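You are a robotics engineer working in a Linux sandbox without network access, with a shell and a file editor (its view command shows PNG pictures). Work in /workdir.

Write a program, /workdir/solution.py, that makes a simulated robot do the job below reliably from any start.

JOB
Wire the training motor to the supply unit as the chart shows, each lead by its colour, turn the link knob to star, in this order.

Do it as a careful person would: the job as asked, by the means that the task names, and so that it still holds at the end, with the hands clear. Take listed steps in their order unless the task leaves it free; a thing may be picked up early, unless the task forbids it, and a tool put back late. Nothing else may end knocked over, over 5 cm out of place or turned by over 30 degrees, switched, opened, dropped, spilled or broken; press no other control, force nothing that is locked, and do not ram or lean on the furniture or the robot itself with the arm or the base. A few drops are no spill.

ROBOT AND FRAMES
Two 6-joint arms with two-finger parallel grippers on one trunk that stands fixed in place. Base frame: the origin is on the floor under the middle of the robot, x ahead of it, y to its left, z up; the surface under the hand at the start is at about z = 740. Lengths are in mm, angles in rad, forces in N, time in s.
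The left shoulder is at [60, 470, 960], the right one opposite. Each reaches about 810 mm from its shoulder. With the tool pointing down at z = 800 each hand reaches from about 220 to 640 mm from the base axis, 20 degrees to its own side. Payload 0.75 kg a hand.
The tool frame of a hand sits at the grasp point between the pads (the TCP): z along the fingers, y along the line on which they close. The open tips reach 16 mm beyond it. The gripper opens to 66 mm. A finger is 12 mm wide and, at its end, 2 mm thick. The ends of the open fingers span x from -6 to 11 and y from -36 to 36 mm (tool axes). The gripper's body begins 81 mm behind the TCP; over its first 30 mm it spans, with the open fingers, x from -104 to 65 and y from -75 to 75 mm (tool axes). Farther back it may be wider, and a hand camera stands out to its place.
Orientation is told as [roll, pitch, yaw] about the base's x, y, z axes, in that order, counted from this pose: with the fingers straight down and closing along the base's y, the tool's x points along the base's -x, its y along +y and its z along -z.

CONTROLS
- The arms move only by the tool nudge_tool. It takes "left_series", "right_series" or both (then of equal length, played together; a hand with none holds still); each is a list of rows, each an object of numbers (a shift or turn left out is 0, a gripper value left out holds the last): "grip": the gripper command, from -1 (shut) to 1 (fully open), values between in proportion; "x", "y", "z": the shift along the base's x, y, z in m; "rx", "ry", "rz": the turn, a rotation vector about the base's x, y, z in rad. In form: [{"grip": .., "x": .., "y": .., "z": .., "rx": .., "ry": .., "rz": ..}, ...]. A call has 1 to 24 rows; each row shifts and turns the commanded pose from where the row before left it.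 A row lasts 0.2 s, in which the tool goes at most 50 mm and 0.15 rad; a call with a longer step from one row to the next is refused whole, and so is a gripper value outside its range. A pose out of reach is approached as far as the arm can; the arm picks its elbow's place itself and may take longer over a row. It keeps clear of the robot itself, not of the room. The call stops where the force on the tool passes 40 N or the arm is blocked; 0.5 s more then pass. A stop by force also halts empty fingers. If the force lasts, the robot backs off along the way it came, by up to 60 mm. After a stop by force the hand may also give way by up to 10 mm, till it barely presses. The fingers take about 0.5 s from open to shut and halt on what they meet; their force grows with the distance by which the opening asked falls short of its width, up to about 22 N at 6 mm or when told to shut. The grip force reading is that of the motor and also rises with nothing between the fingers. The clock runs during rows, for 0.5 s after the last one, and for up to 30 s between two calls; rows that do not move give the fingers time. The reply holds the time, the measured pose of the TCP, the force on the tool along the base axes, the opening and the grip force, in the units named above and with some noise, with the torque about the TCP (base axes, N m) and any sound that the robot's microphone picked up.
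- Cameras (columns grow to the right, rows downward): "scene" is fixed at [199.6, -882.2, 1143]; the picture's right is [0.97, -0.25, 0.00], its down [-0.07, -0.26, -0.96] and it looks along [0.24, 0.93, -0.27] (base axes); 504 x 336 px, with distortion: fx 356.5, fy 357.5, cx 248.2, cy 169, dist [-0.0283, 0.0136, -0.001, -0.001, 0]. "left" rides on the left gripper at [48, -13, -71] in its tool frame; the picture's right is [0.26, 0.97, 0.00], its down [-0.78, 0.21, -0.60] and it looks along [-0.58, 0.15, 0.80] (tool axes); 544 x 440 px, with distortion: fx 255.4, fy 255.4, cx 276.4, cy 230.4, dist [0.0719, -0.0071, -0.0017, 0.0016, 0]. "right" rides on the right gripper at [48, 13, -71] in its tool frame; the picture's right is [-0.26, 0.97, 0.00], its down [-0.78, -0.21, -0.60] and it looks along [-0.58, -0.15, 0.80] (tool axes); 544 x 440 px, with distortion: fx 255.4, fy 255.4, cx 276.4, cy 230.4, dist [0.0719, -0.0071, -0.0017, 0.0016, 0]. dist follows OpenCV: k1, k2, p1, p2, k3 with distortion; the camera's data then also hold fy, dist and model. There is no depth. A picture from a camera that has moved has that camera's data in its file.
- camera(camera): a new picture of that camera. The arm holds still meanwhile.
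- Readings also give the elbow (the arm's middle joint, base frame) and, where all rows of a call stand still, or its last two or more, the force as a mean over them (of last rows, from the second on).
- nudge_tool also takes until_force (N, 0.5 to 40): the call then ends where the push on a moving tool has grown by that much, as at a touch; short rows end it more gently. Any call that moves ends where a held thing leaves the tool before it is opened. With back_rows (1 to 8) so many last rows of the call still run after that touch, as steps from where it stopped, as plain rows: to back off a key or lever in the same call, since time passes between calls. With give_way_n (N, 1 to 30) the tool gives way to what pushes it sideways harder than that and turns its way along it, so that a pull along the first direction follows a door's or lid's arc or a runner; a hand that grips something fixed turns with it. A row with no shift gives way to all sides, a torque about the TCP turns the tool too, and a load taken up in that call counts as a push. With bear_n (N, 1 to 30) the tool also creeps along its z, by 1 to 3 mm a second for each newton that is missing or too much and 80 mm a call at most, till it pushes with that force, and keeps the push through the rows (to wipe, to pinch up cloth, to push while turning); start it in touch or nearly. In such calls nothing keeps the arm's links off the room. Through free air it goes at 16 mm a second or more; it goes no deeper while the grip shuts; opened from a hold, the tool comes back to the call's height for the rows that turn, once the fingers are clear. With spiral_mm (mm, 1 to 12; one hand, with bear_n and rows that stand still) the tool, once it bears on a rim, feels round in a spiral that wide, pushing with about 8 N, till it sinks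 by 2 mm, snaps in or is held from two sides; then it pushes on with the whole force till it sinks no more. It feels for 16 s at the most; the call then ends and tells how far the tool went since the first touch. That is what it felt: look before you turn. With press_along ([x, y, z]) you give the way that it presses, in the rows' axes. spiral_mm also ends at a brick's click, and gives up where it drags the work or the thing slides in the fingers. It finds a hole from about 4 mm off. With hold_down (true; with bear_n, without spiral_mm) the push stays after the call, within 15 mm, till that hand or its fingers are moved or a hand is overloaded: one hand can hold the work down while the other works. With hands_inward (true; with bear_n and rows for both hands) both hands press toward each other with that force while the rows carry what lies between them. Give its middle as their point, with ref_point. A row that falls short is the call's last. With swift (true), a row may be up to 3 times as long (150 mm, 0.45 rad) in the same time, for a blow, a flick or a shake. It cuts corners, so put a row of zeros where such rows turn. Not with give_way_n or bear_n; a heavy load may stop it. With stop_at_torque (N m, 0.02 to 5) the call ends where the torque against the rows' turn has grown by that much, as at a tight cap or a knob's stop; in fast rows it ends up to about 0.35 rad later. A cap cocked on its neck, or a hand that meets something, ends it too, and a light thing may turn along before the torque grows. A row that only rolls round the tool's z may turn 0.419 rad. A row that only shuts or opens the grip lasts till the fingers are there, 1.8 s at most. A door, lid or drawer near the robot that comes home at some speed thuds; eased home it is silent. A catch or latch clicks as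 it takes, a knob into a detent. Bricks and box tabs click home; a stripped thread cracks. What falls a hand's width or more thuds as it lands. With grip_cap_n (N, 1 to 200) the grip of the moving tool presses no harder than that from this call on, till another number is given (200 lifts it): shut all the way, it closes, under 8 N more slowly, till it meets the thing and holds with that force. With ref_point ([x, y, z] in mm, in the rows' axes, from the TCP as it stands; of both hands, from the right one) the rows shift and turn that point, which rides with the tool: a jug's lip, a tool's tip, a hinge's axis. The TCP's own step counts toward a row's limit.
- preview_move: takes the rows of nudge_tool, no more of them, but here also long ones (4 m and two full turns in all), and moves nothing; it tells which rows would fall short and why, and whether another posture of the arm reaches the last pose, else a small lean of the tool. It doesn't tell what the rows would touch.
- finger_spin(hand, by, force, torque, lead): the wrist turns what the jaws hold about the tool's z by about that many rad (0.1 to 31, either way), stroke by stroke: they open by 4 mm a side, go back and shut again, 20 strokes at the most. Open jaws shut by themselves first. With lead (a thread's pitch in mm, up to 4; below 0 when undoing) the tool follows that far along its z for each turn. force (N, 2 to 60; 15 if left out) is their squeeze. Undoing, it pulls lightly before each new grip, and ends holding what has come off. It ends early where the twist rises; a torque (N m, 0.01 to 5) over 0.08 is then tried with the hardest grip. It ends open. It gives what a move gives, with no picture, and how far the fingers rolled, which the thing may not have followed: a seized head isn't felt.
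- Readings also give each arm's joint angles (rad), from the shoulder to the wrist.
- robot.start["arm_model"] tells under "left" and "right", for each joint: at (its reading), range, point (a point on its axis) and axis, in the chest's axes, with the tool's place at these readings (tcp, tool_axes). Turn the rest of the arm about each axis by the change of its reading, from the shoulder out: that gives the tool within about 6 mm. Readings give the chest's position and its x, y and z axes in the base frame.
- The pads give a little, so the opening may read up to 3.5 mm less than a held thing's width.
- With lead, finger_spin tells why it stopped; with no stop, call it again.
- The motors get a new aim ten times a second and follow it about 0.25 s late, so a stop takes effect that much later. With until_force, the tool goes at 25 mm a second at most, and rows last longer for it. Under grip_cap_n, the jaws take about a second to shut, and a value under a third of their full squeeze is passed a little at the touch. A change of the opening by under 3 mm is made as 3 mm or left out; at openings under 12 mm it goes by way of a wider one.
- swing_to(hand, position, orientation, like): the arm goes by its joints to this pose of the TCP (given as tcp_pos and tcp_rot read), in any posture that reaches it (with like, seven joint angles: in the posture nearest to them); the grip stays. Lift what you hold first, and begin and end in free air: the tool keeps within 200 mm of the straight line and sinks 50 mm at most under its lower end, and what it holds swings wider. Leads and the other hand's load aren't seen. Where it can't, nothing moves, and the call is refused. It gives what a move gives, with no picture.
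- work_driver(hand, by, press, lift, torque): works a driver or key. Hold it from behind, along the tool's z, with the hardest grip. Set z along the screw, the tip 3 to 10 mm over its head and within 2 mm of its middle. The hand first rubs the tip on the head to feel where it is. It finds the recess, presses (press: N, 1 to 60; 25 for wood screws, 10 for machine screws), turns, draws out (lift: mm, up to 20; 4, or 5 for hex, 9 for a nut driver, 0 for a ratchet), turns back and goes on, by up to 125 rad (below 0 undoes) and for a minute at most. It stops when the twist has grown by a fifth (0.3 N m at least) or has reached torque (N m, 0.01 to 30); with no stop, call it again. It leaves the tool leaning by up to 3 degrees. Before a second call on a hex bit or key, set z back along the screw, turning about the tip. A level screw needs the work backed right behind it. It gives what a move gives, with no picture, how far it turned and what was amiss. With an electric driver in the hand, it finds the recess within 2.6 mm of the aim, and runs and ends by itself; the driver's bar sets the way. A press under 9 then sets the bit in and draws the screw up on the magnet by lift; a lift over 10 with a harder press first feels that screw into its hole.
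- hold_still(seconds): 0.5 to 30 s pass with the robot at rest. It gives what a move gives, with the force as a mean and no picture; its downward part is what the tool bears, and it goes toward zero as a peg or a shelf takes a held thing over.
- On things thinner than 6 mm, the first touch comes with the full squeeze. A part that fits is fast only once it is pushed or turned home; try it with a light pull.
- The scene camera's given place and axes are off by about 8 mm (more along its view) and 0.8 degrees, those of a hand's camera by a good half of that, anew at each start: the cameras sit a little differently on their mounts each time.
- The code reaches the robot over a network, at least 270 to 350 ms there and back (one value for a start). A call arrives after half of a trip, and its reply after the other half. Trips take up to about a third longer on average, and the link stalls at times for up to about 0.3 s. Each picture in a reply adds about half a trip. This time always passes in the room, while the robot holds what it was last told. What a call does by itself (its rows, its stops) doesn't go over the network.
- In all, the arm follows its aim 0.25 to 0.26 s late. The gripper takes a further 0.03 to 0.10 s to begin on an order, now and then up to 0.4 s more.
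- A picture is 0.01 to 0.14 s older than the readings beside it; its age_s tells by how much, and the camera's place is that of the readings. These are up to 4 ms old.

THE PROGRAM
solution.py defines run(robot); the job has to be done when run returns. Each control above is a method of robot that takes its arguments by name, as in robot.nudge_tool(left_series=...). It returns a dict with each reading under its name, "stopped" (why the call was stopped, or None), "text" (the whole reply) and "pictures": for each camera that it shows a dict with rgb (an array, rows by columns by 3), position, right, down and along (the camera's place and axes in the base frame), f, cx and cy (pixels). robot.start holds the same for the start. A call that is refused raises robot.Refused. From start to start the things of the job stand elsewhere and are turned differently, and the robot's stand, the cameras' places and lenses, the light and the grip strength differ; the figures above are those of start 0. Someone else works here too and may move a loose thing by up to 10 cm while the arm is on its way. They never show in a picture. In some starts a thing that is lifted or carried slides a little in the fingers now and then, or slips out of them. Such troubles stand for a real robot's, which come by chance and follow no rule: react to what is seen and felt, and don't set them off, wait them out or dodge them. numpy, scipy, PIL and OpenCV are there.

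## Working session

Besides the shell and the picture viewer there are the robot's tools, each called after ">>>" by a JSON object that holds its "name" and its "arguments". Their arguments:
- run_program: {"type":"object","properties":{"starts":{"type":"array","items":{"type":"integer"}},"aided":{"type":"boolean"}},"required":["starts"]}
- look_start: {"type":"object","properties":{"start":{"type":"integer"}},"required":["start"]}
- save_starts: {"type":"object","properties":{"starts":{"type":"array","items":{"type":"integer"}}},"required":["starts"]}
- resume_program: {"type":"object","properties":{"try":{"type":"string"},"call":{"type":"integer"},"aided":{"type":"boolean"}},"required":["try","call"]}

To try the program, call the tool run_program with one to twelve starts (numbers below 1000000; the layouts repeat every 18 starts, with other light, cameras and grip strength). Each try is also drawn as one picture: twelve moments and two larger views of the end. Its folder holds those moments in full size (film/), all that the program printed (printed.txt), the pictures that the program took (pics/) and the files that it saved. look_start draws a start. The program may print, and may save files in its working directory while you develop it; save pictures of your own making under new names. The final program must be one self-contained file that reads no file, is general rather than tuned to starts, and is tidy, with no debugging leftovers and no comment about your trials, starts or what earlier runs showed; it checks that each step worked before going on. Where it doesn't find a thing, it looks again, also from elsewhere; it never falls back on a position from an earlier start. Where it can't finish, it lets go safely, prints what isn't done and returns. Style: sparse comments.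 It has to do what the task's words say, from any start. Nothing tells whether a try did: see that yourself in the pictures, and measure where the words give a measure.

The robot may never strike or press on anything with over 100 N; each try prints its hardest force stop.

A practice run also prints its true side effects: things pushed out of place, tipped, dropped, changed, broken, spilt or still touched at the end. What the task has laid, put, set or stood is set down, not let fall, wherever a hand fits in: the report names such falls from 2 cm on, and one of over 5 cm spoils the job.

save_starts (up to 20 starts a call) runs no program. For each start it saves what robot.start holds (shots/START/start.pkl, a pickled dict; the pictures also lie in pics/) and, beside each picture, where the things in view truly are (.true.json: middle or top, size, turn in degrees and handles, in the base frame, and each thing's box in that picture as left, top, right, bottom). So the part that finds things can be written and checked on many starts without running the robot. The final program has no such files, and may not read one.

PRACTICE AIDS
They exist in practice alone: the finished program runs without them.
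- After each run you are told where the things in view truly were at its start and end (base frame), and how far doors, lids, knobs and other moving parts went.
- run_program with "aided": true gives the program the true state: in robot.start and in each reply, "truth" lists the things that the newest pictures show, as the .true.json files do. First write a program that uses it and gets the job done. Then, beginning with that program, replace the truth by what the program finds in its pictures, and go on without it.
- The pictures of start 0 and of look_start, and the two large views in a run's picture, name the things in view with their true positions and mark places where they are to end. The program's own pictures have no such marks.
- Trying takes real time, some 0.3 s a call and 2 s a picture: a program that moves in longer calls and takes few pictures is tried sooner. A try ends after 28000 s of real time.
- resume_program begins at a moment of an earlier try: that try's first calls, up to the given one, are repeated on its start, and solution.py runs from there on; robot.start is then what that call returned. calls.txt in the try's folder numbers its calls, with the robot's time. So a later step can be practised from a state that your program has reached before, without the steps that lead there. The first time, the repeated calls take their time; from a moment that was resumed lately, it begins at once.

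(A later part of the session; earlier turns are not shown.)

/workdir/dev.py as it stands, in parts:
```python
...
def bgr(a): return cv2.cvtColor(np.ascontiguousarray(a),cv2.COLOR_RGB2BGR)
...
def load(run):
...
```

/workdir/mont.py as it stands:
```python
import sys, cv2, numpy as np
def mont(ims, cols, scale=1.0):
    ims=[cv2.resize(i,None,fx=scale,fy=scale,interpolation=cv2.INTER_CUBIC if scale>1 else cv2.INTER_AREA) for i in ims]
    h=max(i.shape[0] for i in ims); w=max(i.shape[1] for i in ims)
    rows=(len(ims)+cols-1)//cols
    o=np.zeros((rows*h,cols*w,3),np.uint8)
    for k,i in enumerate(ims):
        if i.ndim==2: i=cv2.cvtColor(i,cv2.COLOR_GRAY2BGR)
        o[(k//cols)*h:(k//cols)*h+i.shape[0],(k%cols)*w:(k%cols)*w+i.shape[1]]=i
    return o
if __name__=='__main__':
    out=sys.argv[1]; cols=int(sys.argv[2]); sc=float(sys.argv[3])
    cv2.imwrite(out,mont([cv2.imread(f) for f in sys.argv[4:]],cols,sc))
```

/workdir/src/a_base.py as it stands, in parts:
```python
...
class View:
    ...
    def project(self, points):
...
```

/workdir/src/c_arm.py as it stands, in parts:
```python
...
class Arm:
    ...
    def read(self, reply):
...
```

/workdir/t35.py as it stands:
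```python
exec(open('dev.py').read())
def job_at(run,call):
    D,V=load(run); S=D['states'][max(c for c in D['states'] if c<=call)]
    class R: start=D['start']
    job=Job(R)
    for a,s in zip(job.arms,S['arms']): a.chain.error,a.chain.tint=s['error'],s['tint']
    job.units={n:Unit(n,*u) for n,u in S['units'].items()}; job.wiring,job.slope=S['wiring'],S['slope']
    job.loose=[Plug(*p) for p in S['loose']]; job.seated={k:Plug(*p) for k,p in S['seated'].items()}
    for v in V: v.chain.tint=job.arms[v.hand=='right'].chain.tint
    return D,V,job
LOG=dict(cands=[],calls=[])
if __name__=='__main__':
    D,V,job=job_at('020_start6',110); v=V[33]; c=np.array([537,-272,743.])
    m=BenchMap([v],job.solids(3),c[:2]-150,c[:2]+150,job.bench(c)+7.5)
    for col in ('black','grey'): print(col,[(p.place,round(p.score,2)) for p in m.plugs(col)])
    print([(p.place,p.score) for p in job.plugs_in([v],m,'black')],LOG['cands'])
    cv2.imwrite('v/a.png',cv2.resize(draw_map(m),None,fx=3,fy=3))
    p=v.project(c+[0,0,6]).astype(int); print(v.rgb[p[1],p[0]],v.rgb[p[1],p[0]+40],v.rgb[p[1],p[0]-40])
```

```bash
cd /workdir && cat show.py t40.py t53.py; for s in 4 5 15; do python - <<EOF
exec(open('dev.py').read())
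D,V=load('027_start$s')
for i,(n,k,o) in enumerate(D['calls']):
    for l in o['text'].splitlines():
        if 'out of reach' in l: print($s,i+1,l[:170],o.get(l.split()[0]+'_tcp_pos'),o.get(l.split()[0]+'_tcp_rot'))
EOF
done
```

```text
exec(open('dev.py').read())
D,V=load(sys.argv[1]); cols=int(sys.argv[2]); sc=float(sys.argv[3])
idx=[int(a) for a in sys.argv[4:]] or range(len(V))
ims=[]
for i in idx:
    im=bgr(V[i].rgb); cv2.putText(im,f'{i} {V[i].tag}',(4,16),0,.6,(0,0,255),2); ims.append(im)
cv2.imwrite('v/a.png',mont(ims,cols,sc))
exec(open('dev.py').read())
D,V=load(sys.argv[1]); ims=[]
for i in map(int,sys.argv[2:]):
    v=V[i]; col=v.tag.split()[1]; held=Plug(col,*v.held); p=on_tool(held,v.tcp,v.tool)
    c=v.project(p.at([10,0,0])); im=cv2.getRectSubPix(bgr(v.rgb),(130,130),tuple(map(float,np.round(c)+.5))); im=cv2.resize(im,None,fx=4,fy=4,interpolation=cv2.INTER_CUBIC)
    o=np.round(c)+.5-64.5
    for q in v.project(p.at(outline(p,v)[0])):
        cv2.circle(im,tuple(np.round((q-o+.5)*4-.5).astype(int)),1,(0,0,255),-1)
    cv2.putText(im,f'{i} {v.tag}',(4,16),0,.6,(0,0,255),2); ims.append(im)
cv2.imwrite('v/a.png',mont(ims,3,1))
exec(open('t35.py').read().split("if __name__")[0])
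def note(*a): pass
ims=[]
for run in sys.argv[1:]:
    D,V=load(run); call=min(D['states']); D,V,job=job_at(run,call)
    W=[v for v in V if v.tag in('survey','sockets') and v.call<=call]
    for v in W: v.chain.error=job.arms[v.hand=='right'].chain.error; v.update()
    m=BenchMap(W,job.solids(4),(190,-560),(640,560),job.bench([400,0])+7.5); im=draw_map(m); line=''
    for col in COLOURS:
        for k,p in enumerate(job.plugs_in(W,m,col)):
            c=m.follow_cord(p); line+=f' {col[:3]}{p.score:.2f}/{len(c)}'
            for _,x,a in c: cv2.circle(im,tuple(((x-m.low)/m.CELL).round().astype(int)[::-1].tolist()),1,(0,0,255),-1)
            cv2.circle(im,tuple(((p.place[:2]-m.low)/m.CELL).round().astype(int)[::-1].tolist()),16,(255,0,255) if k<2 else (0,0,255),1)
    print(run,line); ims.append(im)
cv2.imwrite('v/a.png',mont(ims,2,1))
```

```bash
cd /workdir && cat > t57.py <<'EOF'
exec(open('dev.py').read())
# RUN idx:x,y ... : crops round a bench point
D,V=load(sys.argv[1]); ims=[]; r=int(sys.argv[2])
for a in sys.argv[3:]:
    i,xy=a.split(':'); v=V[int(i)]; c=v.project(np.array([*map(float,xy.split(',')),748.])[:3])
    im=cv2.getRectSubPix(bgr(v.rgb),(2*r,2*r),tuple(map(float,np.round(np.clip(c,0,[543,439]))+.5))); im=cv2.resize(im,(400,400),interpolation=cv2.INTER_CUBIC)
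    cv2.putText(im,f'{i} {v.tag}',(4,16),0,.6,(0,0,255),2); ims.append(im)
cv2.imwrite('v/a.png',mont(ims,3,1))
EOF
python t57.py 027_start15 90 71:335,126 72:335,126 86:524,-171 89:367,-251 90:367,-251 100:400,-268; grep -n "black" runs/027_start15/log.txt | head -20 | cut -c1-200
```

```text
24:[49] units ['supply', 'motor'] {'brown': {'supply': 0, 'motor': 2}, 'black': {'supply': 1, 'motor': 1}, 'grey': {'supply': 2, 'motor': 3}, 'blue': {'supply': 3, 'motor': 4}, 'green': {'supply': 4, 
33:[62] loose brown[424 337]1.65 brown[ 492 -164]1.54 black[511 247]1.45 black[ 525 -259]1.37 grey[408 172]1.30 grey[ 389 -327]1.21 blue[ 452 -249]1.66 blue[409 253]1.65 green[353 127]1.67 green[ 432 
101:[142] TASK black supply left 15.0 [511.1  247.61 748.71]
102:[145] view 37 above black
106:[148] view 38 near black
143:[206] loose brown[ 496 -188]1.66 black[339 121]1.36 blue[ 459 -306]1.65 green[ 434 -373]1.51
215:[303] loose black[335 126]1.36 black[ 525 -177]1.16 grey[ 367 -250]1.17
216:[303] TASK black supply left 15.0 [335.36 126.5  746.85]
217:[306] view 71 above black
219:[309] view 72 near black
222:[313] TROUBLE the fingers do not get down beside the black plug
223:[313] TASK black supply left 15.0 [332.84 124.79 745.83]
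224:[316] view 73 above black
226:[319] view 74 near black
230:[327] view 75 held black
243:[340] SEATED supply black T[522 170 788] t89
254:[362] loose black[ 524 -171]1.22 grey[ 367 -251]1.19
255:[362] TASK black motor right 15.0 [ 524.79 -171.25  749.17]
256:[364] view 86 above black
260:[364] TROUBLE the black plug cannot be grasped where it lies
```

View /workdir/v/a.png

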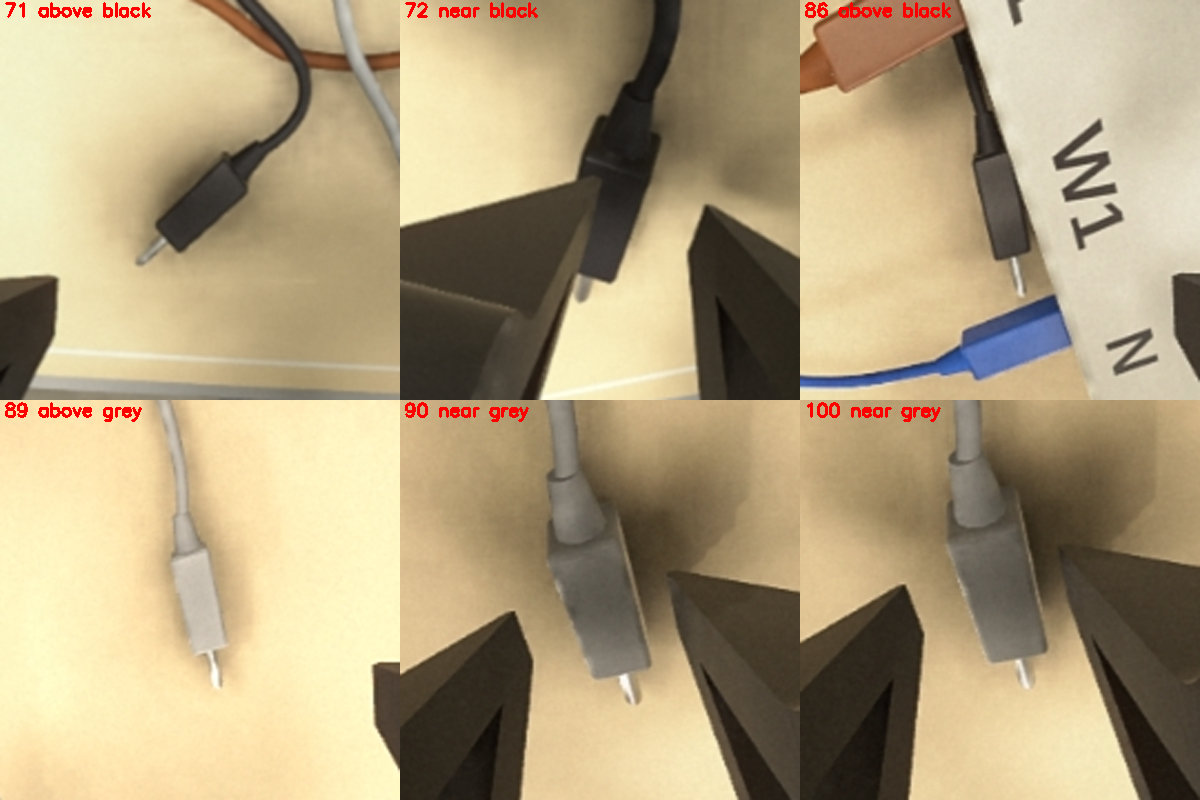

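```bash
cd /workdir && F='survey\|sockets'; grep -v "$F" runs/027_start1/log.txt | awk -F'[][]' '$2>=355 && $2<=470' | cut -c1-190; echo; grep -v "$F" runs/027_start5/log.txt | awk -F'[][]' '$2>=140 && $2<=150 || $2>=230 && $2<=272' | cut -c1-190
```

```text
[356] SEATED motor blue T[ 522 -250  788] t90
[356] TASK grey motor right 15.0 [ 402.61 -141.92  746.14]
[359] view 71 above grey
[359] grasp right 2.03 (True, array([-4. ,  0. , -1.2]), array([15.,  0.]), 26)
[362] view 72 near grey
[362] near [ 397.43 -134.21  746.7 ] 7.27 [ 2.12 -1.01] 0.66 0.63 T[ 397 -140  746] e[ 2.2 -2.   1. ]
[365]   down [ 0.14 -0.36 -0.73] [-2.4 -2.7  4.4]
[366] shut 12.0 [-1.82  0.   14.53] 15.27 T[ 397 -142  747] e[ 1.7 -0.1 -0. ]
[369] view 73 held grey
[369] hold 12.0 1.0 [ 4.51  0.1  -2.44] -0.87 T[ 482 -179  790] e[ 3.9 -3.6 -1.3]
[369] ring None roll 0.0 452.4
[370]   in 12 [-10.25  26.54   3.6 ] T[ 485 -183  798] t89
[371]   in 6 [-6.39 23.79  3.36] T[ 494 -186  795] t89
[372]   in 2 [-7.75 18.19 -0.02] T[ 496 -192  789] t89
[373]   in -1.5 [-2.98 15.98  2.31] T[ 503 -194  790] t89
[374]   in 7 [-0.76 10.95  3.12] T[ 499 -198  795] t89
[375] STOP stopped in row 3 (right hand): the arm was blocked; the commanded pose is now the measured one
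[375]   in 3 [-10.9   24.43   0.93] T[ 492 -186  791] t89
[376]   in -1.5 [-1.93 23.32 10.9 ] T[ 505 -188  798] t90
[377]   push 5 0 0 [0. 0.] [ 0.92 22.36 11.8 ] [-13.3   2.1  -0.6]  T[ 506 -188  800] t89
[378]   push 9 0 0 [0. 0.] [ 1.22 22.58 12.65] [-16.2   2.8  -1.4]  T[ 506 -188  801] t88
[379]   push 12 0 0 [0. 0.] [ 1.42 22.79 12.75] [-22.7   1.4  -1.3]  T[ 506 -188  801] t88
[380] MISSED
[381] view 74 missed grey
[382] felt 5.39 T[ 507 -187  800] t97 None
[383]   push 5 0 0 [0. 0.] [ 8.56 23.14  1.75] [-20.8   9.2   4.1]  T[ 508 -187  795] t108
[384] STOP stopped in row 3 (right hand): the arm was blocked; the commanded pose is now the measured one
[384]   push 9 0 0 [0. 0.] [10.11 23.99 -2.33] [-0.4 -0.3  0.7]  T[ 509 -186  790] t117
[386] NOSNAP motor grey 
[389] view 75 seat grey
[389] inspect motor grey 0 0.02 [ 0.33 -0.08  0.01] 
[391] view 76 seat grey
[391] inspect motor grey -0.5 0.07 [-4.79 -0.01  0.01] 
[393] view 77 seat grey
[393] inspect motor grey 0.5 0.05 [-4.69  0.02  0.02] 
[414] loose
[451] loose

[140] SEATED supply black T[472 220 788] t90
[140] TASK grey supply left 15.0 [240.   233.05 746.5 ]
[143] view 37 above grey
[143] grasp left 3.48 (True, array([-4. ,  0. , -1.2]), array([15., 16.]), 18)
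[146] view 38 near grey
[146] near [240.26 233.4  746.76] 6.83 [-1.    1.66] 0.81 0.65 T[233 241 746] e[7.1 0.4 0.6]
[150]   down [-3.47 -2.59  5.42] [ 2.4 -1.7 23. ]
[150] TROUBLE the fingers do not get down beside the grey plug
[150] TASK brown supply left 15.0 [351.76 201.71 746.91]
[231] view 56 near black
[231] near [ 354.49 -218.17  746.39] 6.61 [-0.31 -1.36] 1.0 1.0 T[ 352 -226  746] e[ 2.6 -0.2  0.3]
[234]   down [ 0.24 -0.61  0.4 ] [-4.5 -5.2  3. ]
[235] shut 11.8 [-2.39  0.   14.55] 15.18 T[ 351 -226  747] e[ 3.5 -0.2 -0.7]
[238] view 57 held black
[238] hold 12.0 0.99 [ 0.73 -0.18  0.42] 0.76 T[437 -25 785] e[ 5.8 -1.2  0.1]
[238] ring [-0.   -0.05  0.17] roll 3.0 537.67
[239]   in 12 [-1.5  -1.86 -3.88] T[444 -30 791] t90
[240]   in 6 [-0.64 -0.42  1.86] T[450 -30 793] t91
[241]   in 2 [ 0.26  0.5  -2.28] T[454 -29 787] t90
[242]   in -1.5 [-1.59 -0.1  -1.26] T[455 -30 786] t91
[243]   in 7 [ 0.22 -2.48 -6.06] T[450 -31 786] t90
[244]   in 3 [0.59 1.36 1.44] T[453 -28 791] t91
[245]   in -1.5 [-0.41  3.31  5.1 ] T[456 -27 792] t91
[246]   push 5 0 0 [0. 0.] [0.9  2.06 3.24] [-12.6  -9.9  -0.8]  T[456 -28 791] t90
[247]   push 9 0 0 [0. 0.] [0.87 2.16 3.18] [-6.7  3.2  2.2]  T[456 -28 791] t90
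[248]   push 12 0 0 [0. 0.] [0.93 2.13 3.  ] [-11.2  -0.3  -0.1]  T[456 -28 791] t90
[249] MISSED
[250] view 58 missed black
[251] STOP stopped in row 2 (right hand): it sank and bears again, or is held from two sides; the commanded pose is now the measured one
[251] felt 5.98 T[458 -20 793] t69 stopped in row 2 (right hand): it sank and bears again, or is held from two sides; the commanded pose is now the measured one
[252]   push 5 0 0 [0. 0.] [ 5.81 14.43 12.42] [-8.  -2.1  0.6]  T[457 -15 796] t71
[253]   push 9 0 0 [0. 0.] [ 6.96 14.95 14.89] [-16.6 -11.6  -0.7]  T[458 -15 798] t68
[254]   push 12 0 0 [-1.32 -5.  ] [ 7.38 15.01 15.52] [-18.8  -8.4   4. ]  T[458 -15 798] t67
[255]   push 15 -0.7 0 [-2.14 -5.  ] [ 7.32 15.19 14.33] [-11.1   7.6   6.1]  T[458 -14 797] t67
[256]   push 18 -0.7 0 [-2.99 -5.  ] [ 7.64 15.5  14.06] [-21.4  -2.    5.7]  T[458 -14 796] t67
[257] STOP stopped in row 6 (right hand): the arm was blocked; the commanded pose is now the measured one
[257]   push 21 -0.7 0 [-4.2 -5. ] [13.09 13.24 15.71] [ 0.6  0.8 -1.1]  T[460 -16 795] t53
[259] NOSNAP motor black T[455 -19 748] t82
[262] view 59 seat black
[262] inspect motor black 0 0.19 [-11.68   0.4    0.13] T[455 -19 748] t82
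[264] view 60 seat black
[264] inspect motor black -0.5 0.15 [-4.36  1.27 -0.04] T[455 -19 748] t82
[266] view 61 seat black
[266] inspect motor black 0.5 0.16 [-4.66  1.19 -0.13] T[455 -19 748] t82
[266] TASK brown motor right 15.0 [ 298.45 -162.48  746.89]
[268] view 62 above brown
[268] grasp right 0.38 (True, array([-4. ,  0. , -2.8]), array([15.,  0.]), 26)
[271] view 63 near brown
[271] near [ 296.38 -140.12  746.54] 6.7 [-0.32  0.39] 1.0 1.0 T[ 294 -149  746] e[3.  0.9 0.5]
```

```bash
cd /workdir && F='survey\|sockets'; grep -v "$F" runs/027_start4/log.txt | awk -F'[][]' '$2>=113 && $2<=123 || $2>=175 && $2<=185 || $2>=370 && $2<=392' | cut -c1-170; echo; grep -v "$F" runs/027_start6/log.txt | awk -F'[][]' '$2>=262 && $2<=271 || $2>=336 && $2<=360' | cut -c1-170; echo; grep -v "$F" runs/027_start17/log.txt | awk -F'[][]' '$2>=339 && $2<=372' | cut -c1-170
```

```text
[113] SEATED supply blue T[472 -10 788] t90
[113] TASK grey supply left 15.0 [234.82  77.93 746.38]
[116] view 34 above grey
[116] grasp left 3.48 (True, array([-4. ,  0. , -1.2]), array([15., 16.]), 18)
[119] view 35 near grey
[119] near [235.45  79.12 746.88] 6.54 [-0.3   0.84] 0.85 0.77 T[235  91 746] e[-0.1 -3.9  0.8]
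[123]   down [-2.95 -2.64  5.71] [ 4.3 -6.9 12.6]
[123] TROUBLE the fingers do not get down beside the grey plug
[123] TASK black supply left 15.0 [446.47 174.23 745.73]
[177] view 42 above grey
[177] grasp left 6.34 (True, array([-1. ,  0. , -1.2]), array([15., 16.]), 18)
[177] grasp left 7.77 (array([234.12,  37.23, 742.84]), array([ 0,  0, -3]), array([ 0., 20.]), 20)
[177] grasp right 7.77 (array([234.12,  37.23, 742.84]), array([ 0,  0, -3]), array([ 0., 20.]), 20)
[180] view 43 near grey
[180] near [234.03  79.43 746.74] 6.4 [-0.06  1.35] 0.83 0.73 T[233  91 746] e[ 0.5 -3.6  0.7]
[183]   down [-1.34  2.48  0.84] [-0.3 -1.9  3.1]
[184] shut 16.5 [-0.07 -0.   15.36] 15.16 T[233  92 749] e[-0.9 -4.7 -1.9]
[185] TROUBLE the fingers did not close on the grey plug
[370] loose grey[231 107]1.44
[370] TASK grey supply left 15.0 [231.96 107.09 745.86]
[372] view 82 above grey
[372] grasp left inf None
[372] grasp left 7.13 (True, array([-4. ,  0. , -1.2]), array([ 0., 22.]), 18)
[372] grasp right inf None
[375] view 83 near grey
[375] near [232.99 107.76 747.4 ] 7.04 [-0.72  0.97] 0.81 0.68 T[232 120 746] e[ 1.1 -4.2  1.3]
[379]   down [-0.45 -0.94  2.62] [ 1.8  2.3 10.3]
[379] TROUBLE the fingers do not get down beside the grey plug
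[379] TASK grey supply left 15.0 [233.06 108.65 744.79]
[382] view 84 above grey
[382] grasp left inf None
[382] grasp left 7.77 (array([229.26,  64.7 , 742.86]), array([ 0,  0, -3]), array([ 0., 20.]), 20)
[382] grasp right 8.65 (array([230.1 ,  49.75, 742.86]), array([ 0,  0, -3]), array([20., 20.]), 20)
[385] view 85 cord grey
[388] pinched [3.38 0.15 2.26] 2.8 [1.6 4.4 8.7]
[390] put down [355.1   98.05 748.58] 2.2
[392] TASK grey supply left 15.0 [355.1   98.05 748.58]

[263] view 58 above brown
[263] grasp right 2.2 (True, array([-4. ,  0. , -1.2]), array([15.,  0.]), 26)
[266] view 59 near brown
[266] near [ 373.74 -213.98  745.32] 6.61 [-0.02 -2.19] 0.98 0.96 T[ 373 -224  746] e[ 1.7  2.1 -0.7]
[269]   down [ 0.61  0.61 -0.66] [0.5 0.3 2.4]
[270] shut 13.9 [-1.46 -0.   14.97] 15.08 T[ 373 -225  747] e[ 2.3  3.2 -1.7]
[271] TROUBLE the fingers did not close on the brown plug
[271] TASK grey motor right 15.0 [ 360.85 -250.38  743.9 ]
[336] shut 12.0 [-1.38 -0.   13.17] 15.11 T[ 337 -235  747] e[ 3.5  1.8 -2.9]
[339] view 69 held black
[339] hold 12.0 1.0 [1.05 0.36 0.32] -0.03 T[484 -75 786] e[ 5.2  2.4 -3.9]
[339] ring [-0.    0.17  0.3 ] roll 0.0 540.76
[340]   in 12 [-0.72  0.19 -1.53] T[493 -78 795] t89
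[341]   in 6 [ 0.2  -0.14  1.14] T[499 -79 794] t89
[342]   in 2 [-0.98 -0.85  1.28] T[501 -80 792] t89
[343]   in -1.5 [0.8  1.29 2.57] T[506 -79 791] t89
[344]   in 7 [ 1.97 -2.5  -2.42] T[500 -81 791] t89
[345]   in 3 [0.14 0.97 1.99] T[501 -78 793] t89
[346]   in -1.5 [0.3  1.13 2.37] T[505 -79 791] t89
[347]   push 5 0 0 [0. 0.] [2.23 0.54 1.79] [-11.   -4.6   0.4]  T[506 -79 791] t89
[348]   push 9 0 0 [0. 0.] [2.22 0.74 1.63] [-12.9  -3.9   1.1]  T[506 -79 791] t89
[349]   push 12 0 0 [0. 0.] [2.28 0.75 1.57] [-12.3  -1.8   0.7]  T[506 -79 791] t89
[350] MISSED
[351] view 70 missed black
[352] felt 2.89 T[506 -77 787] t87 None
[356] view 71 held black
[356] hold 12.0 1.0 [ -0.88   0.17 -10.56] -12.3 T[ 507 -100  795] e[ 6.1  2.4 -5.7]
[358] view 72 held black
[358] hold 12.0 1.0 [ 0.07 -0.48 -0.53] -1.41 T[489 -76 795] e[ 6.3  1.5 -5.4]
[358] ring None roll -0.0 512.97
[359]   in 12 [1.13 0.75 2.75] T[492 -77 798] t88
[360]   in 6 [ 1.27 -0.3   3.13] T[498 -79 796] t88

[341] view 76 above grey
[341] grasp right 1.84 (True, array([-4. ,  0. , -2.8]), array([15., -8.]), 18)
[344] view 77 near grey
[344] near [ 263.98 -347.38  746.29] 5.09 [ 0.4  -0.55] 0.88 0.8 T[ 265 -353  746] e[ 0.1 -2.3  0.3]
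[347] STOP stopped in row 3 (right hand): the force on the tool passed its limit at 51 N (the readings are from after the stop); the commanded pose is now the measured on
[347] TROUBLE the fingers met something at the grey plug
[347] TASK grey motor right 15.0 [ 263.97 -347.17  746.28]
[350] view 78 above grey
[350] grasp right 4.7 (True, array([-1. ,  0. , -2.8]), array([15., -8.]), 18)
[353] view 79 near grey
[353] near [ 264.11 -347.32  746.85] 5.65 [ 0.04 -1.62] 0.89 0.81 T[ 265 -353  746] e[ 0.2 -2.2  0.9]
[356] STOP stopped in row 3 (right hand): the force on the tool passed its limit at 53 N (the readings are from after the stop); the commanded pose is now the measured on
[356] TROUBLE the fingers met something at the grey plug
[356] TASK grey motor right 15.0 [ 264.37 -347.76  745.74]
[359] view 80 above grey
[359] grasp right 7.32 (True, array([-8. ,  0. , -2.8]), array([15., -8.]), 18)
[359] grasp left inf None
[359] grasp right 5.68 (array([ 260.65, -305.49,  743.71]), array([ 0,  0, -3]), array([0., 0.]), 20)
[362] view 81 cord grey
[365] pinched [-0.44 -1.31 -0.07] 2.4 [-1.2 -1.   6.8]
[367] put down [ 358.59 -299.97  749.18] 2.2
[369] TASK grey motor right 15.0 [ 358.59 -299.97  749.18]
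[372] view 82 above grey
```

```bash
cd /workdir && wc -l src/*.py && cat src/a_base.py src/b_calib.py
```

```text
  175 src/a_base.py
  166 src/b_calib.py
  188 src/c_arm.py
  269 src/d_see.py
  231 src/e_plug.py
  177 src/f_site.py
  476 src/g_job.py
   98 src/h_knob.py
 1780 total
"""Wire the training motor to the supply unit as the chart shows, then turn the link knob to star."""
import collections
import contextlib
import functools
import itertools

import cv2
import numpy as np
from scipy import ndimage, sparse
from scipy.optimize import least_squares
from scipy.sparse.linalg import spsolve
from scipy.spatial.transform import Rotation

HANDS = ("left", "right")
JOINTS = [0, 1, 3, 4, 5, 6]
UP = np.array([0.0, 0.0, 1.0])
BENCH = 740.0
TOOL_DOWN = np.diag([-1.0, 1.0, -1.0])
# A finger's cross-sections: z, least and greatest x, inner and outer y beyond half the opening.
FINGER = [(16, -2.5, 7, 0.3, 2.3), (0, -9, 10, 2.0, 8.7), (-20, -18, 14, 4.0, 17.7), (-38, -26, 22, 5.5, 29),
          (-68, -34, 27, 5.5, 30)]


def unit(v):
    v = np.asarray(v, float)
    return v / np.linalg.norm(v, axis=-1, keepdims=True)


def turn(vector):
    return Rotation.from_rotvec(vector).as_matrix()


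def turn_between(a, b):
    return Rotation.from_matrix(b @ a.T).as_rotvec()


def attitude(roll=0.0, pitch=0.0, yaw=0.0):
    return Rotation.from_euler("xyz", [roll, pitch, yaw]).as_matrix() @ TOOL_DOWN


def heading(axes):
    return np.arctan2(axes[1, 0], axes[0, 0])


def skew(v):
    return np.cross(np.eye(3), v[..., None, :])


def finger_corners(opening, side):
    """The corners of a finger's cross-sections, in the tool's axes."""
    return np.array([[x, side * (opening / 2 + y), z] for z, front, back, inner, outer in FINGER
                     for x in (front, back) for y in (inner, outer)])


class Chain:
    """An arm's kinematics, with the errors of its joint readings and of its camera's mount."""

    def __init__(self, start, hand):
        model = start["arm_model"][hand]
        chest = np.array(start["chest position"], float)
        self.at = np.array(model["at"])[JOINTS]
        self.limits = np.array(model["range"])[JOINTS]
        self.points = np.array(model["point"])[JOINTS] + chest
        self.axes = unit(np.array(model["axis"])[JOINTS])
        self.tcp = np.array(model["tcp"]) + chest
        self.tool = Rotation.from_matrix(np.array(model["tool_axes"]).T).as_matrix()
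        place, axes = camera_pose(start["pictures"][hand])
        self.mount = self.tool.T @ (place - self.tcp), self.tool.T @ axes
        self.error = np.zeros(12)
        self.tint = np.zeros(2)

    def links(self, q):
        R, t, points, axes = np.eye(3), np.zeros(3), [], []
        for point, axis, step in zip(self.points, self.axes, turn(self.axes * (q - self.at)[:, None])):
            points.append(R @ point + t)
            axes.append(R @ axis)
            t = t + R @ (point - step @ point)
            R = R @ step
        return R @ self.tcp + t, R @ self.tool, np.array(points), np.array(axes)

    def pose(self, q):
        return self.links(q)[:2]

    def true_pose(self, q):
        return self.pose(q + self.error[:6])

    def solve(self, p, R, q):
        """The joints near q for this pose, or None where it is out of reach."""
        q = np.array(q, float)
        for _ in range(40):
            p0, R0, points, axes = self.links(q)
            miss = np.r_[p - p0, 200 * turn_between(R0, R)]
            if np.linalg.norm(miss) < 0.005:
                return q
            J = np.r_[np.cross(axes, p0 - points).T, 200 * axes.T]
            step = np.linalg.solve(J.T @ J + 4 * np.eye(6), J.T @ miss)
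            q += step * min(1.0, 0.4 / np.abs(step).max())
        return None

    def camera(self, q):
        p, R = self.true_pose(q)
        return p + R @ (self.mount[0] + self.error[6:9]), R @ turn(self.error[9:]) @ self.mount[1]

    def camera_slopes(self, q):
        """How the camera's place and turn change with each of the twelve errors."""
        _, R, points, axes = self.links(q + self.error[:6])
        place, none = self.camera(q)[0], np.zeros((3, 3))
        return np.block([[np.cross(axes, place - points).T, R, none], [axes.T, none, R]])


def camera_pose(picture):
    axes = np.column_stack([picture[k] for k in ("right", "down", "along")])
    return np.array(picture["position"], float), Rotation.from_matrix(axes).as_matrix()


class View:
    """A hand camera's picture with the joints at which it was taken."""

    def __init__(self, picture, chain, q, opening):
        self.rgb, self.chain, self.opening = picture["rgb"], chain, opening
        self.f = np.array([picture["f"], picture.get("fy", picture["f"])])
        self.centre = np.array([picture["cx"], picture["cy"]])
        self.dist = np.array(picture.get("dist", np.zeros(5)), float)
        place, axes = camera_pose(picture)
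        R = axes @ chain.mount[1].T
        exact = chain.solve(place - R @ chain.mount[0], R, q)
        self.q = q if exact is None else exact
        self.update()

    def update(self):
        self.place, self.axes = self.chain.camera(self.q)
        self.tcp, self.tool = self.chain.true_pose(self.q)
        self.finger_distance = self.measure_fingers()

    def project(self, points):
        local = (np.asarray(points, float) - self.place) @ self.axes
        depth = np.maximum(local[..., 2], np.hypot(local[..., 0], local[..., 1]) / 2.5)
        x, y = local[..., 0] / depth, local[..., 1] / depth
        r2 = x * x + y * y
        k1, k2, p1, p2, k3 = self.dist
        s = 1 + r2 * (k1 + r2 * (k2 + r2 * k3))
        bent = np.stack([x * s + 2 * p1 * x * y + p2 * (r2 + 2 * x * x),
                         y * s + 2 * p2 * x * y + p1 * (r2 + 2 * y * y)], -1)
        return bent * self.f + self.centre

    def straighten(self, pixels):
        K = np.array([[self.f[0], 0, self.centre[0]], [0, self.f[1], self.centre[1]], [0, 0, 1]])
        pixels = np.asarray(pixels, float).reshape(-1, 1, 2)
        return cv2.undistortPointsIter(pixels, K, self.dist, None, None, (3, 20, 1e-8))[:, 0]

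    def sample(self, image, points):
        pixels = self.project(points).astype(np.float32)
        flat = pixels.reshape(-1, pixels.shape[-2], 2)
        values = cv2.remap(image, flat[..., 0], flat[..., 1], cv2.INTER_LINEAR)
        return values.reshape(pixels.shape[:-1] + image.shape[2:])

    def rays(self, straight):
        return unit(np.c_[straight, np.ones(len(straight))] @ self.axes.T)

    def shows(self, points, margin=3):
        """Which of the points are in the picture and clear of the fingers."""
        free = np.pad(~self.fingers(margin)[2:-2, 2:-2], 2).astype(np.float32)
        return self.sample(free, points) > 0.99

    def fingers(self, margin):
        """Where the fingers hide the scene."""
        return self.finger_distance <= margin

    def measure_fingers(self):
        mask = np.zeros(self.rgb.shape[:2], np.uint8)
        for side in (1, -1):
            pixels = self.project(self.tcp + finger_corners(self.opening, side) @ self.tool.T)
            for k in range(0, len(pixels) - 4, 4):
                cv2.fillConvexPoly(mask, cv2.convexHull(np.round(pixels[k:k + 8]).astype(np.int32)), 1)
        return np.minimum(cv2.distanceTransform(1 - mask, cv2.DIST_L2, 3), 255).astype(np.uint8)


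# Calibration: the joint readings and camera mounts are fitted to features seen from many poses.

ERROR_SPREAD = np.r_[np.radians([1, 1, 1, 2.5, 2.5, 2.5]), [4.0] * 3, np.radians([0.5] * 3)]
VIEW_SPREAD = np.r_[[0.15] * 3, np.radians([0.04] * 3)]


def tip_corner(opening, side):
    return np.array([7.0, side * (opening / 2 + 0.5), 16.0])


def find_fingertips(views):
    """The corners of the open fingertips, as pairs of a point on the tool and its sighting."""
    view = views[0]
    bright = np.percentile([v.rgb.max(2) for v in views], 80, axis=0).astype(np.float32)
    found = []
    for side in (1, -1):
        corner = tip_corner(view.opening, side)
        pixel, beyond = view.project(view.tcp + np.array([corner, corner + [1, -0.6 * side, 0.6]]) @ view.tool.T)
        origin = np.round(pixel).astype(int) - 45
        patch = cv2.resize(bright[origin[1]:origin[1] + 90, origin[0]:origin[0] + 90], None, fx=4, fy=4,
                           interpolation=cv2.INTER_CUBIC)
        dark = patch < np.percentile(patch, [2, 90]).mean()
        _, labels, stats, _ = cv2.connectedComponentsWithStats(dark.astype(np.uint8))
        finger = np.argwhere(labels == 1 + np.argmax(stats[1:, cv2.CC_STAT_AREA]))[:, ::-1]
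        ahead = finger @ unit(beyond - pixel)
        tip = (finger[ahead > ahead.max() - 2].mean(0) + 0.5) / 4 - 0.5 + origin
        found.append((corner, view.straighten(tip)[0]))
    return found


def find_features(view):
    grey = cv2.cvtColor(view.rgb, cv2.COLOR_RGB2GRAY)
    free = ~view.fingers(10)
    grey = cv2.convertScaleAbs(grey, alpha=max(1.0, 245 / np.percentile(grey[free], 98)))
    points, looks = cv2.SIFT_create(900, contrastThreshold=0.02).detectAndCompute(grey, free.astype(np.uint8))
    if len(points) < 10:
        return None
    spots = view.straighten(np.array([p.pt for p in points]) - 0.25)
    return spots, np.sqrt(looks / looks.sum(1, keepdims=True)), np.array([p.size for p in points])


def link_features(views, features, matches, gate):
    """Tracks, as lists of a view's number and a sighting, of the matches that the geometry allows."""
    parent = {}

    def root(a):
        while parent.setdefault(a, a) != a:
            a = parent[a]
        return a

    for (i, j), pairs in matches.items():
        first, second = features[i][0][pairs[:, 0]], features[j][0][pairs[:, 1]]
        a, b, base = views[i].rays(first), views[j].rays(second), views[j].place - views[i].place
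        normal = np.cross(a, b)
        area = np.linalg.norm(normal, axis=1) + 1e-9
        s, t = (np.sum(np.cross(base, d) * normal, 1) / area ** 2 for d in (b, a))
        size = features[i][2][pairs[:, 0]] * s / (features[j][2][pairs[:, 1]] * t + 1e-9)
        good = (np.minimum(s, t) > 40) & (s < 900) & (np.abs(normal @ base) / area < gate * s)
        good &= (size > 0.55) & (size < 1.8)
        if good.sum() < 8:
            continue
        if gate > 0.01:
            _, agree = cv2.findEssentialMat(first[good], second[good], np.eye(3), cv2.RANSAC, 0.999, 0.004)
            if agree is None or agree.sum() < 14:
                continue
            good[good] = agree[:, 0] > 0
        for p, q in pairs[good]:
            parent[root((i, p))] = root((j, q))
    tracks = {}
    for i, k in list(parent):
        tracks.setdefault(root((i, k)), []).append((i, features[i][0][k]))
    return [t for t in tracks.values() if len({i for i, _ in t}) >= max(3, 0.8 * len(t))]


def fingertip_rows(chains, tips, width):
    """Least-squares rows that tie each camera's mount to the fingertips that it sees."""
    rows, misses = [], []
    for k, chain in enumerate(chains):
        def miss(error):
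            place, axes = chain.mount[0] + error[:3], turn(error[3:]) @ chain.mount[1]
            local = np.array([(corner - place) @ axes for corner, _ in tips[k]])
            return (local[:, :2] / local[:, 2:] - [spot for _, spot in tips[k]]).ravel() / 0.002

        now = miss(chain.error[6:])
        rows.append(np.zeros((len(now), width)))
        rows[-1][:, 12 * k + 6:12 * k + 12] = np.array([miss(chain.error[6:] + d) - now for d in 1e-5 * np.eye(6)]).T / 1e-5
        misses.append(now)
    return sparse.csr_matrix(np.vstack(rows)), np.concatenate(misses)


def apply_errors(chains, views, change):
    for k, chain in enumerate(chains):
        chain.error = chain.error + change[12 * k:12 * k + 12]
    for view in views:
        view.update()


def adjust(chains, tips, views, tracks, coarse):
    """Bundle adjustment; returns how many sightings agree, per view, and the places of the features."""
    seen_in = np.array([i for t in tracks for i, _ in t])
    spots = np.array([spot for t in tracks for _, spot in t])
    mark = np.repeat(np.arange(len(tracks)), [len(t) for t in tracks])
    owner = np.array([chains.index(v.chain) for v in views])
    rays = unit(np.einsum("nij,nj->ni", np.array([v.axes for v in views])[seen_in], np.c_[spots, np.ones(len(spots))]))
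    across = np.eye(3) - rays[:, :, None] * rays[:, None]
    A, b = np.tile(1e-6 * np.eye(3), (len(tracks), 1, 1)), np.zeros((len(tracks), 3, 1))
    np.add.at(A, mark, across)
    np.add.at(b, mark, across @ np.array([v.place for v in views])[seen_in, :, None])
    marks = np.linalg.solve(A, b)[..., 0]
    shake = np.zeros((len(views), 6))
    n_arm, n_view = 12 * len(chains), 6 * len(views)
    columns = np.c_[12 * owner[seen_in, None] + np.arange(12), n_arm + 6 * seen_in[:, None] + np.arange(6),
                    n_arm + n_view + 3 * mark[:, None] + np.arange(3)]
    prior = np.r_[np.tile(ERROR_SPREAD, len(chains)), np.tile(VIEW_SPREAD, len(views)), np.full(marks.size, 100)] ** -2
    focal = views[0].f[0]
    for step in range(16 if coarse else 8):
        places = (np.array([v.place for v in views]) + shake[:, :3])[seen_in]
        axes = (turn(shake[:, 3:]) @ np.array([v.axes for v in views]))[seen_in]
        slopes = np.array([v.chain.camera_slopes(v.q) for v in views])[seen_in]
        reach = marks[mark] - places
        local = np.einsum("nji,nj->ni", axes, reach)
        depth = np.maximum(local[:, 2:], 20)
        miss = (local[:, :2] / depth - spots) * focal
        size = np.linalg.norm(miss, axis=1)
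        scale = max(0.5, 15 * 0.7 ** step) if coarse else 0.5
        weight = (local[:, 2] > 20) / np.sqrt(1 + (size / scale) ** 2) / max(0.4, scale / 2)
        J = np.zeros((len(mark), 2, 3))
        J[:, 0, 0] = J[:, 1, 1] = focal / depth[:, 0]
        J[:, :, 2] = -focal * local[:, :2] / depth ** 2
        by_mark = J @ axes.transpose(0, 2, 1) * weight[:, None, None]
        by_view = np.concatenate([-by_mark, by_mark @ skew(reach)], 2)
        J = sparse.csr_matrix((np.concatenate([by_view @ slopes, by_view, by_mark], 2).ravel(),
                               (np.repeat(np.arange(2 * len(mark)), 21), np.repeat(columns, 2, 0).ravel())),
                              shape=(2 * len(mark), len(prior)))
        tip_rows, tip_miss = fingertip_rows(chains, tips, len(prior))
        J, miss = sparse.vstack([J, tip_rows]), np.r_[(miss * weight[:, None]).ravel(), tip_miss]
        now = np.r_[np.concatenate([c.error for c in chains]), shake.ravel(), np.zeros(marks.size)]
        change = spsolve((J.T @ J + sparse.diags(prior)).tocsc(), -J.T @ miss - prior * now)
        apply_errors(chains, views, change)
        shake += change[n_arm:n_arm + n_view].reshape(-1, 6)
        marks += change[n_arm + n_view:].reshape(-1, 3)
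    return np.bincount(seen_in[size < 1], minlength=len(views)), marks[np.bincount(mark, size < 1) >= 3]


def calibrate(chains, views, known_tracks=()):
    """Fits the errors of both arms; returns how many sightings bear out each view, and the features' places."""
    tips = [find_fingertips([v for v in views if v.chain is chain]) for chain in chains]
    rows, miss = fingertip_rows(chains, tips, 12 * len(chains))
    change = spsolve((rows.T @ rows + sparse.diags(np.tile(ERROR_SPREAD, len(chains)) ** -2)).tocsc(), -rows.T @ miss)
    apply_errors(chains, views, change)
    features = [find_features(v) for v in views]
    matcher, matches = cv2.BFMatcher(), {}
    for i, j in itertools.combinations([k for k, f in enumerate(features) if f], 2):
        pairs = [(a.queryIdx, a.trainIdx) for a, b in matcher.knnMatch(features[i][1], features[j][1], k=2)
                 if a.distance < 0.8 * b.distance]
        if len(pairs) >= 8:
            matches[i, j] = np.array(pairs)
    support, marks = np.zeros(len(views), int), np.zeros((0, 3))
    for gate in (0.15, 0.03, 0.005):
        tracks = link_features(views, features, matches, gate) + list(known_tracks)
        if len(tracks) < 20:
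            break
        support, marks = adjust(chains, tips, views, tracks, gate > 0.01)
    return support, marks
```

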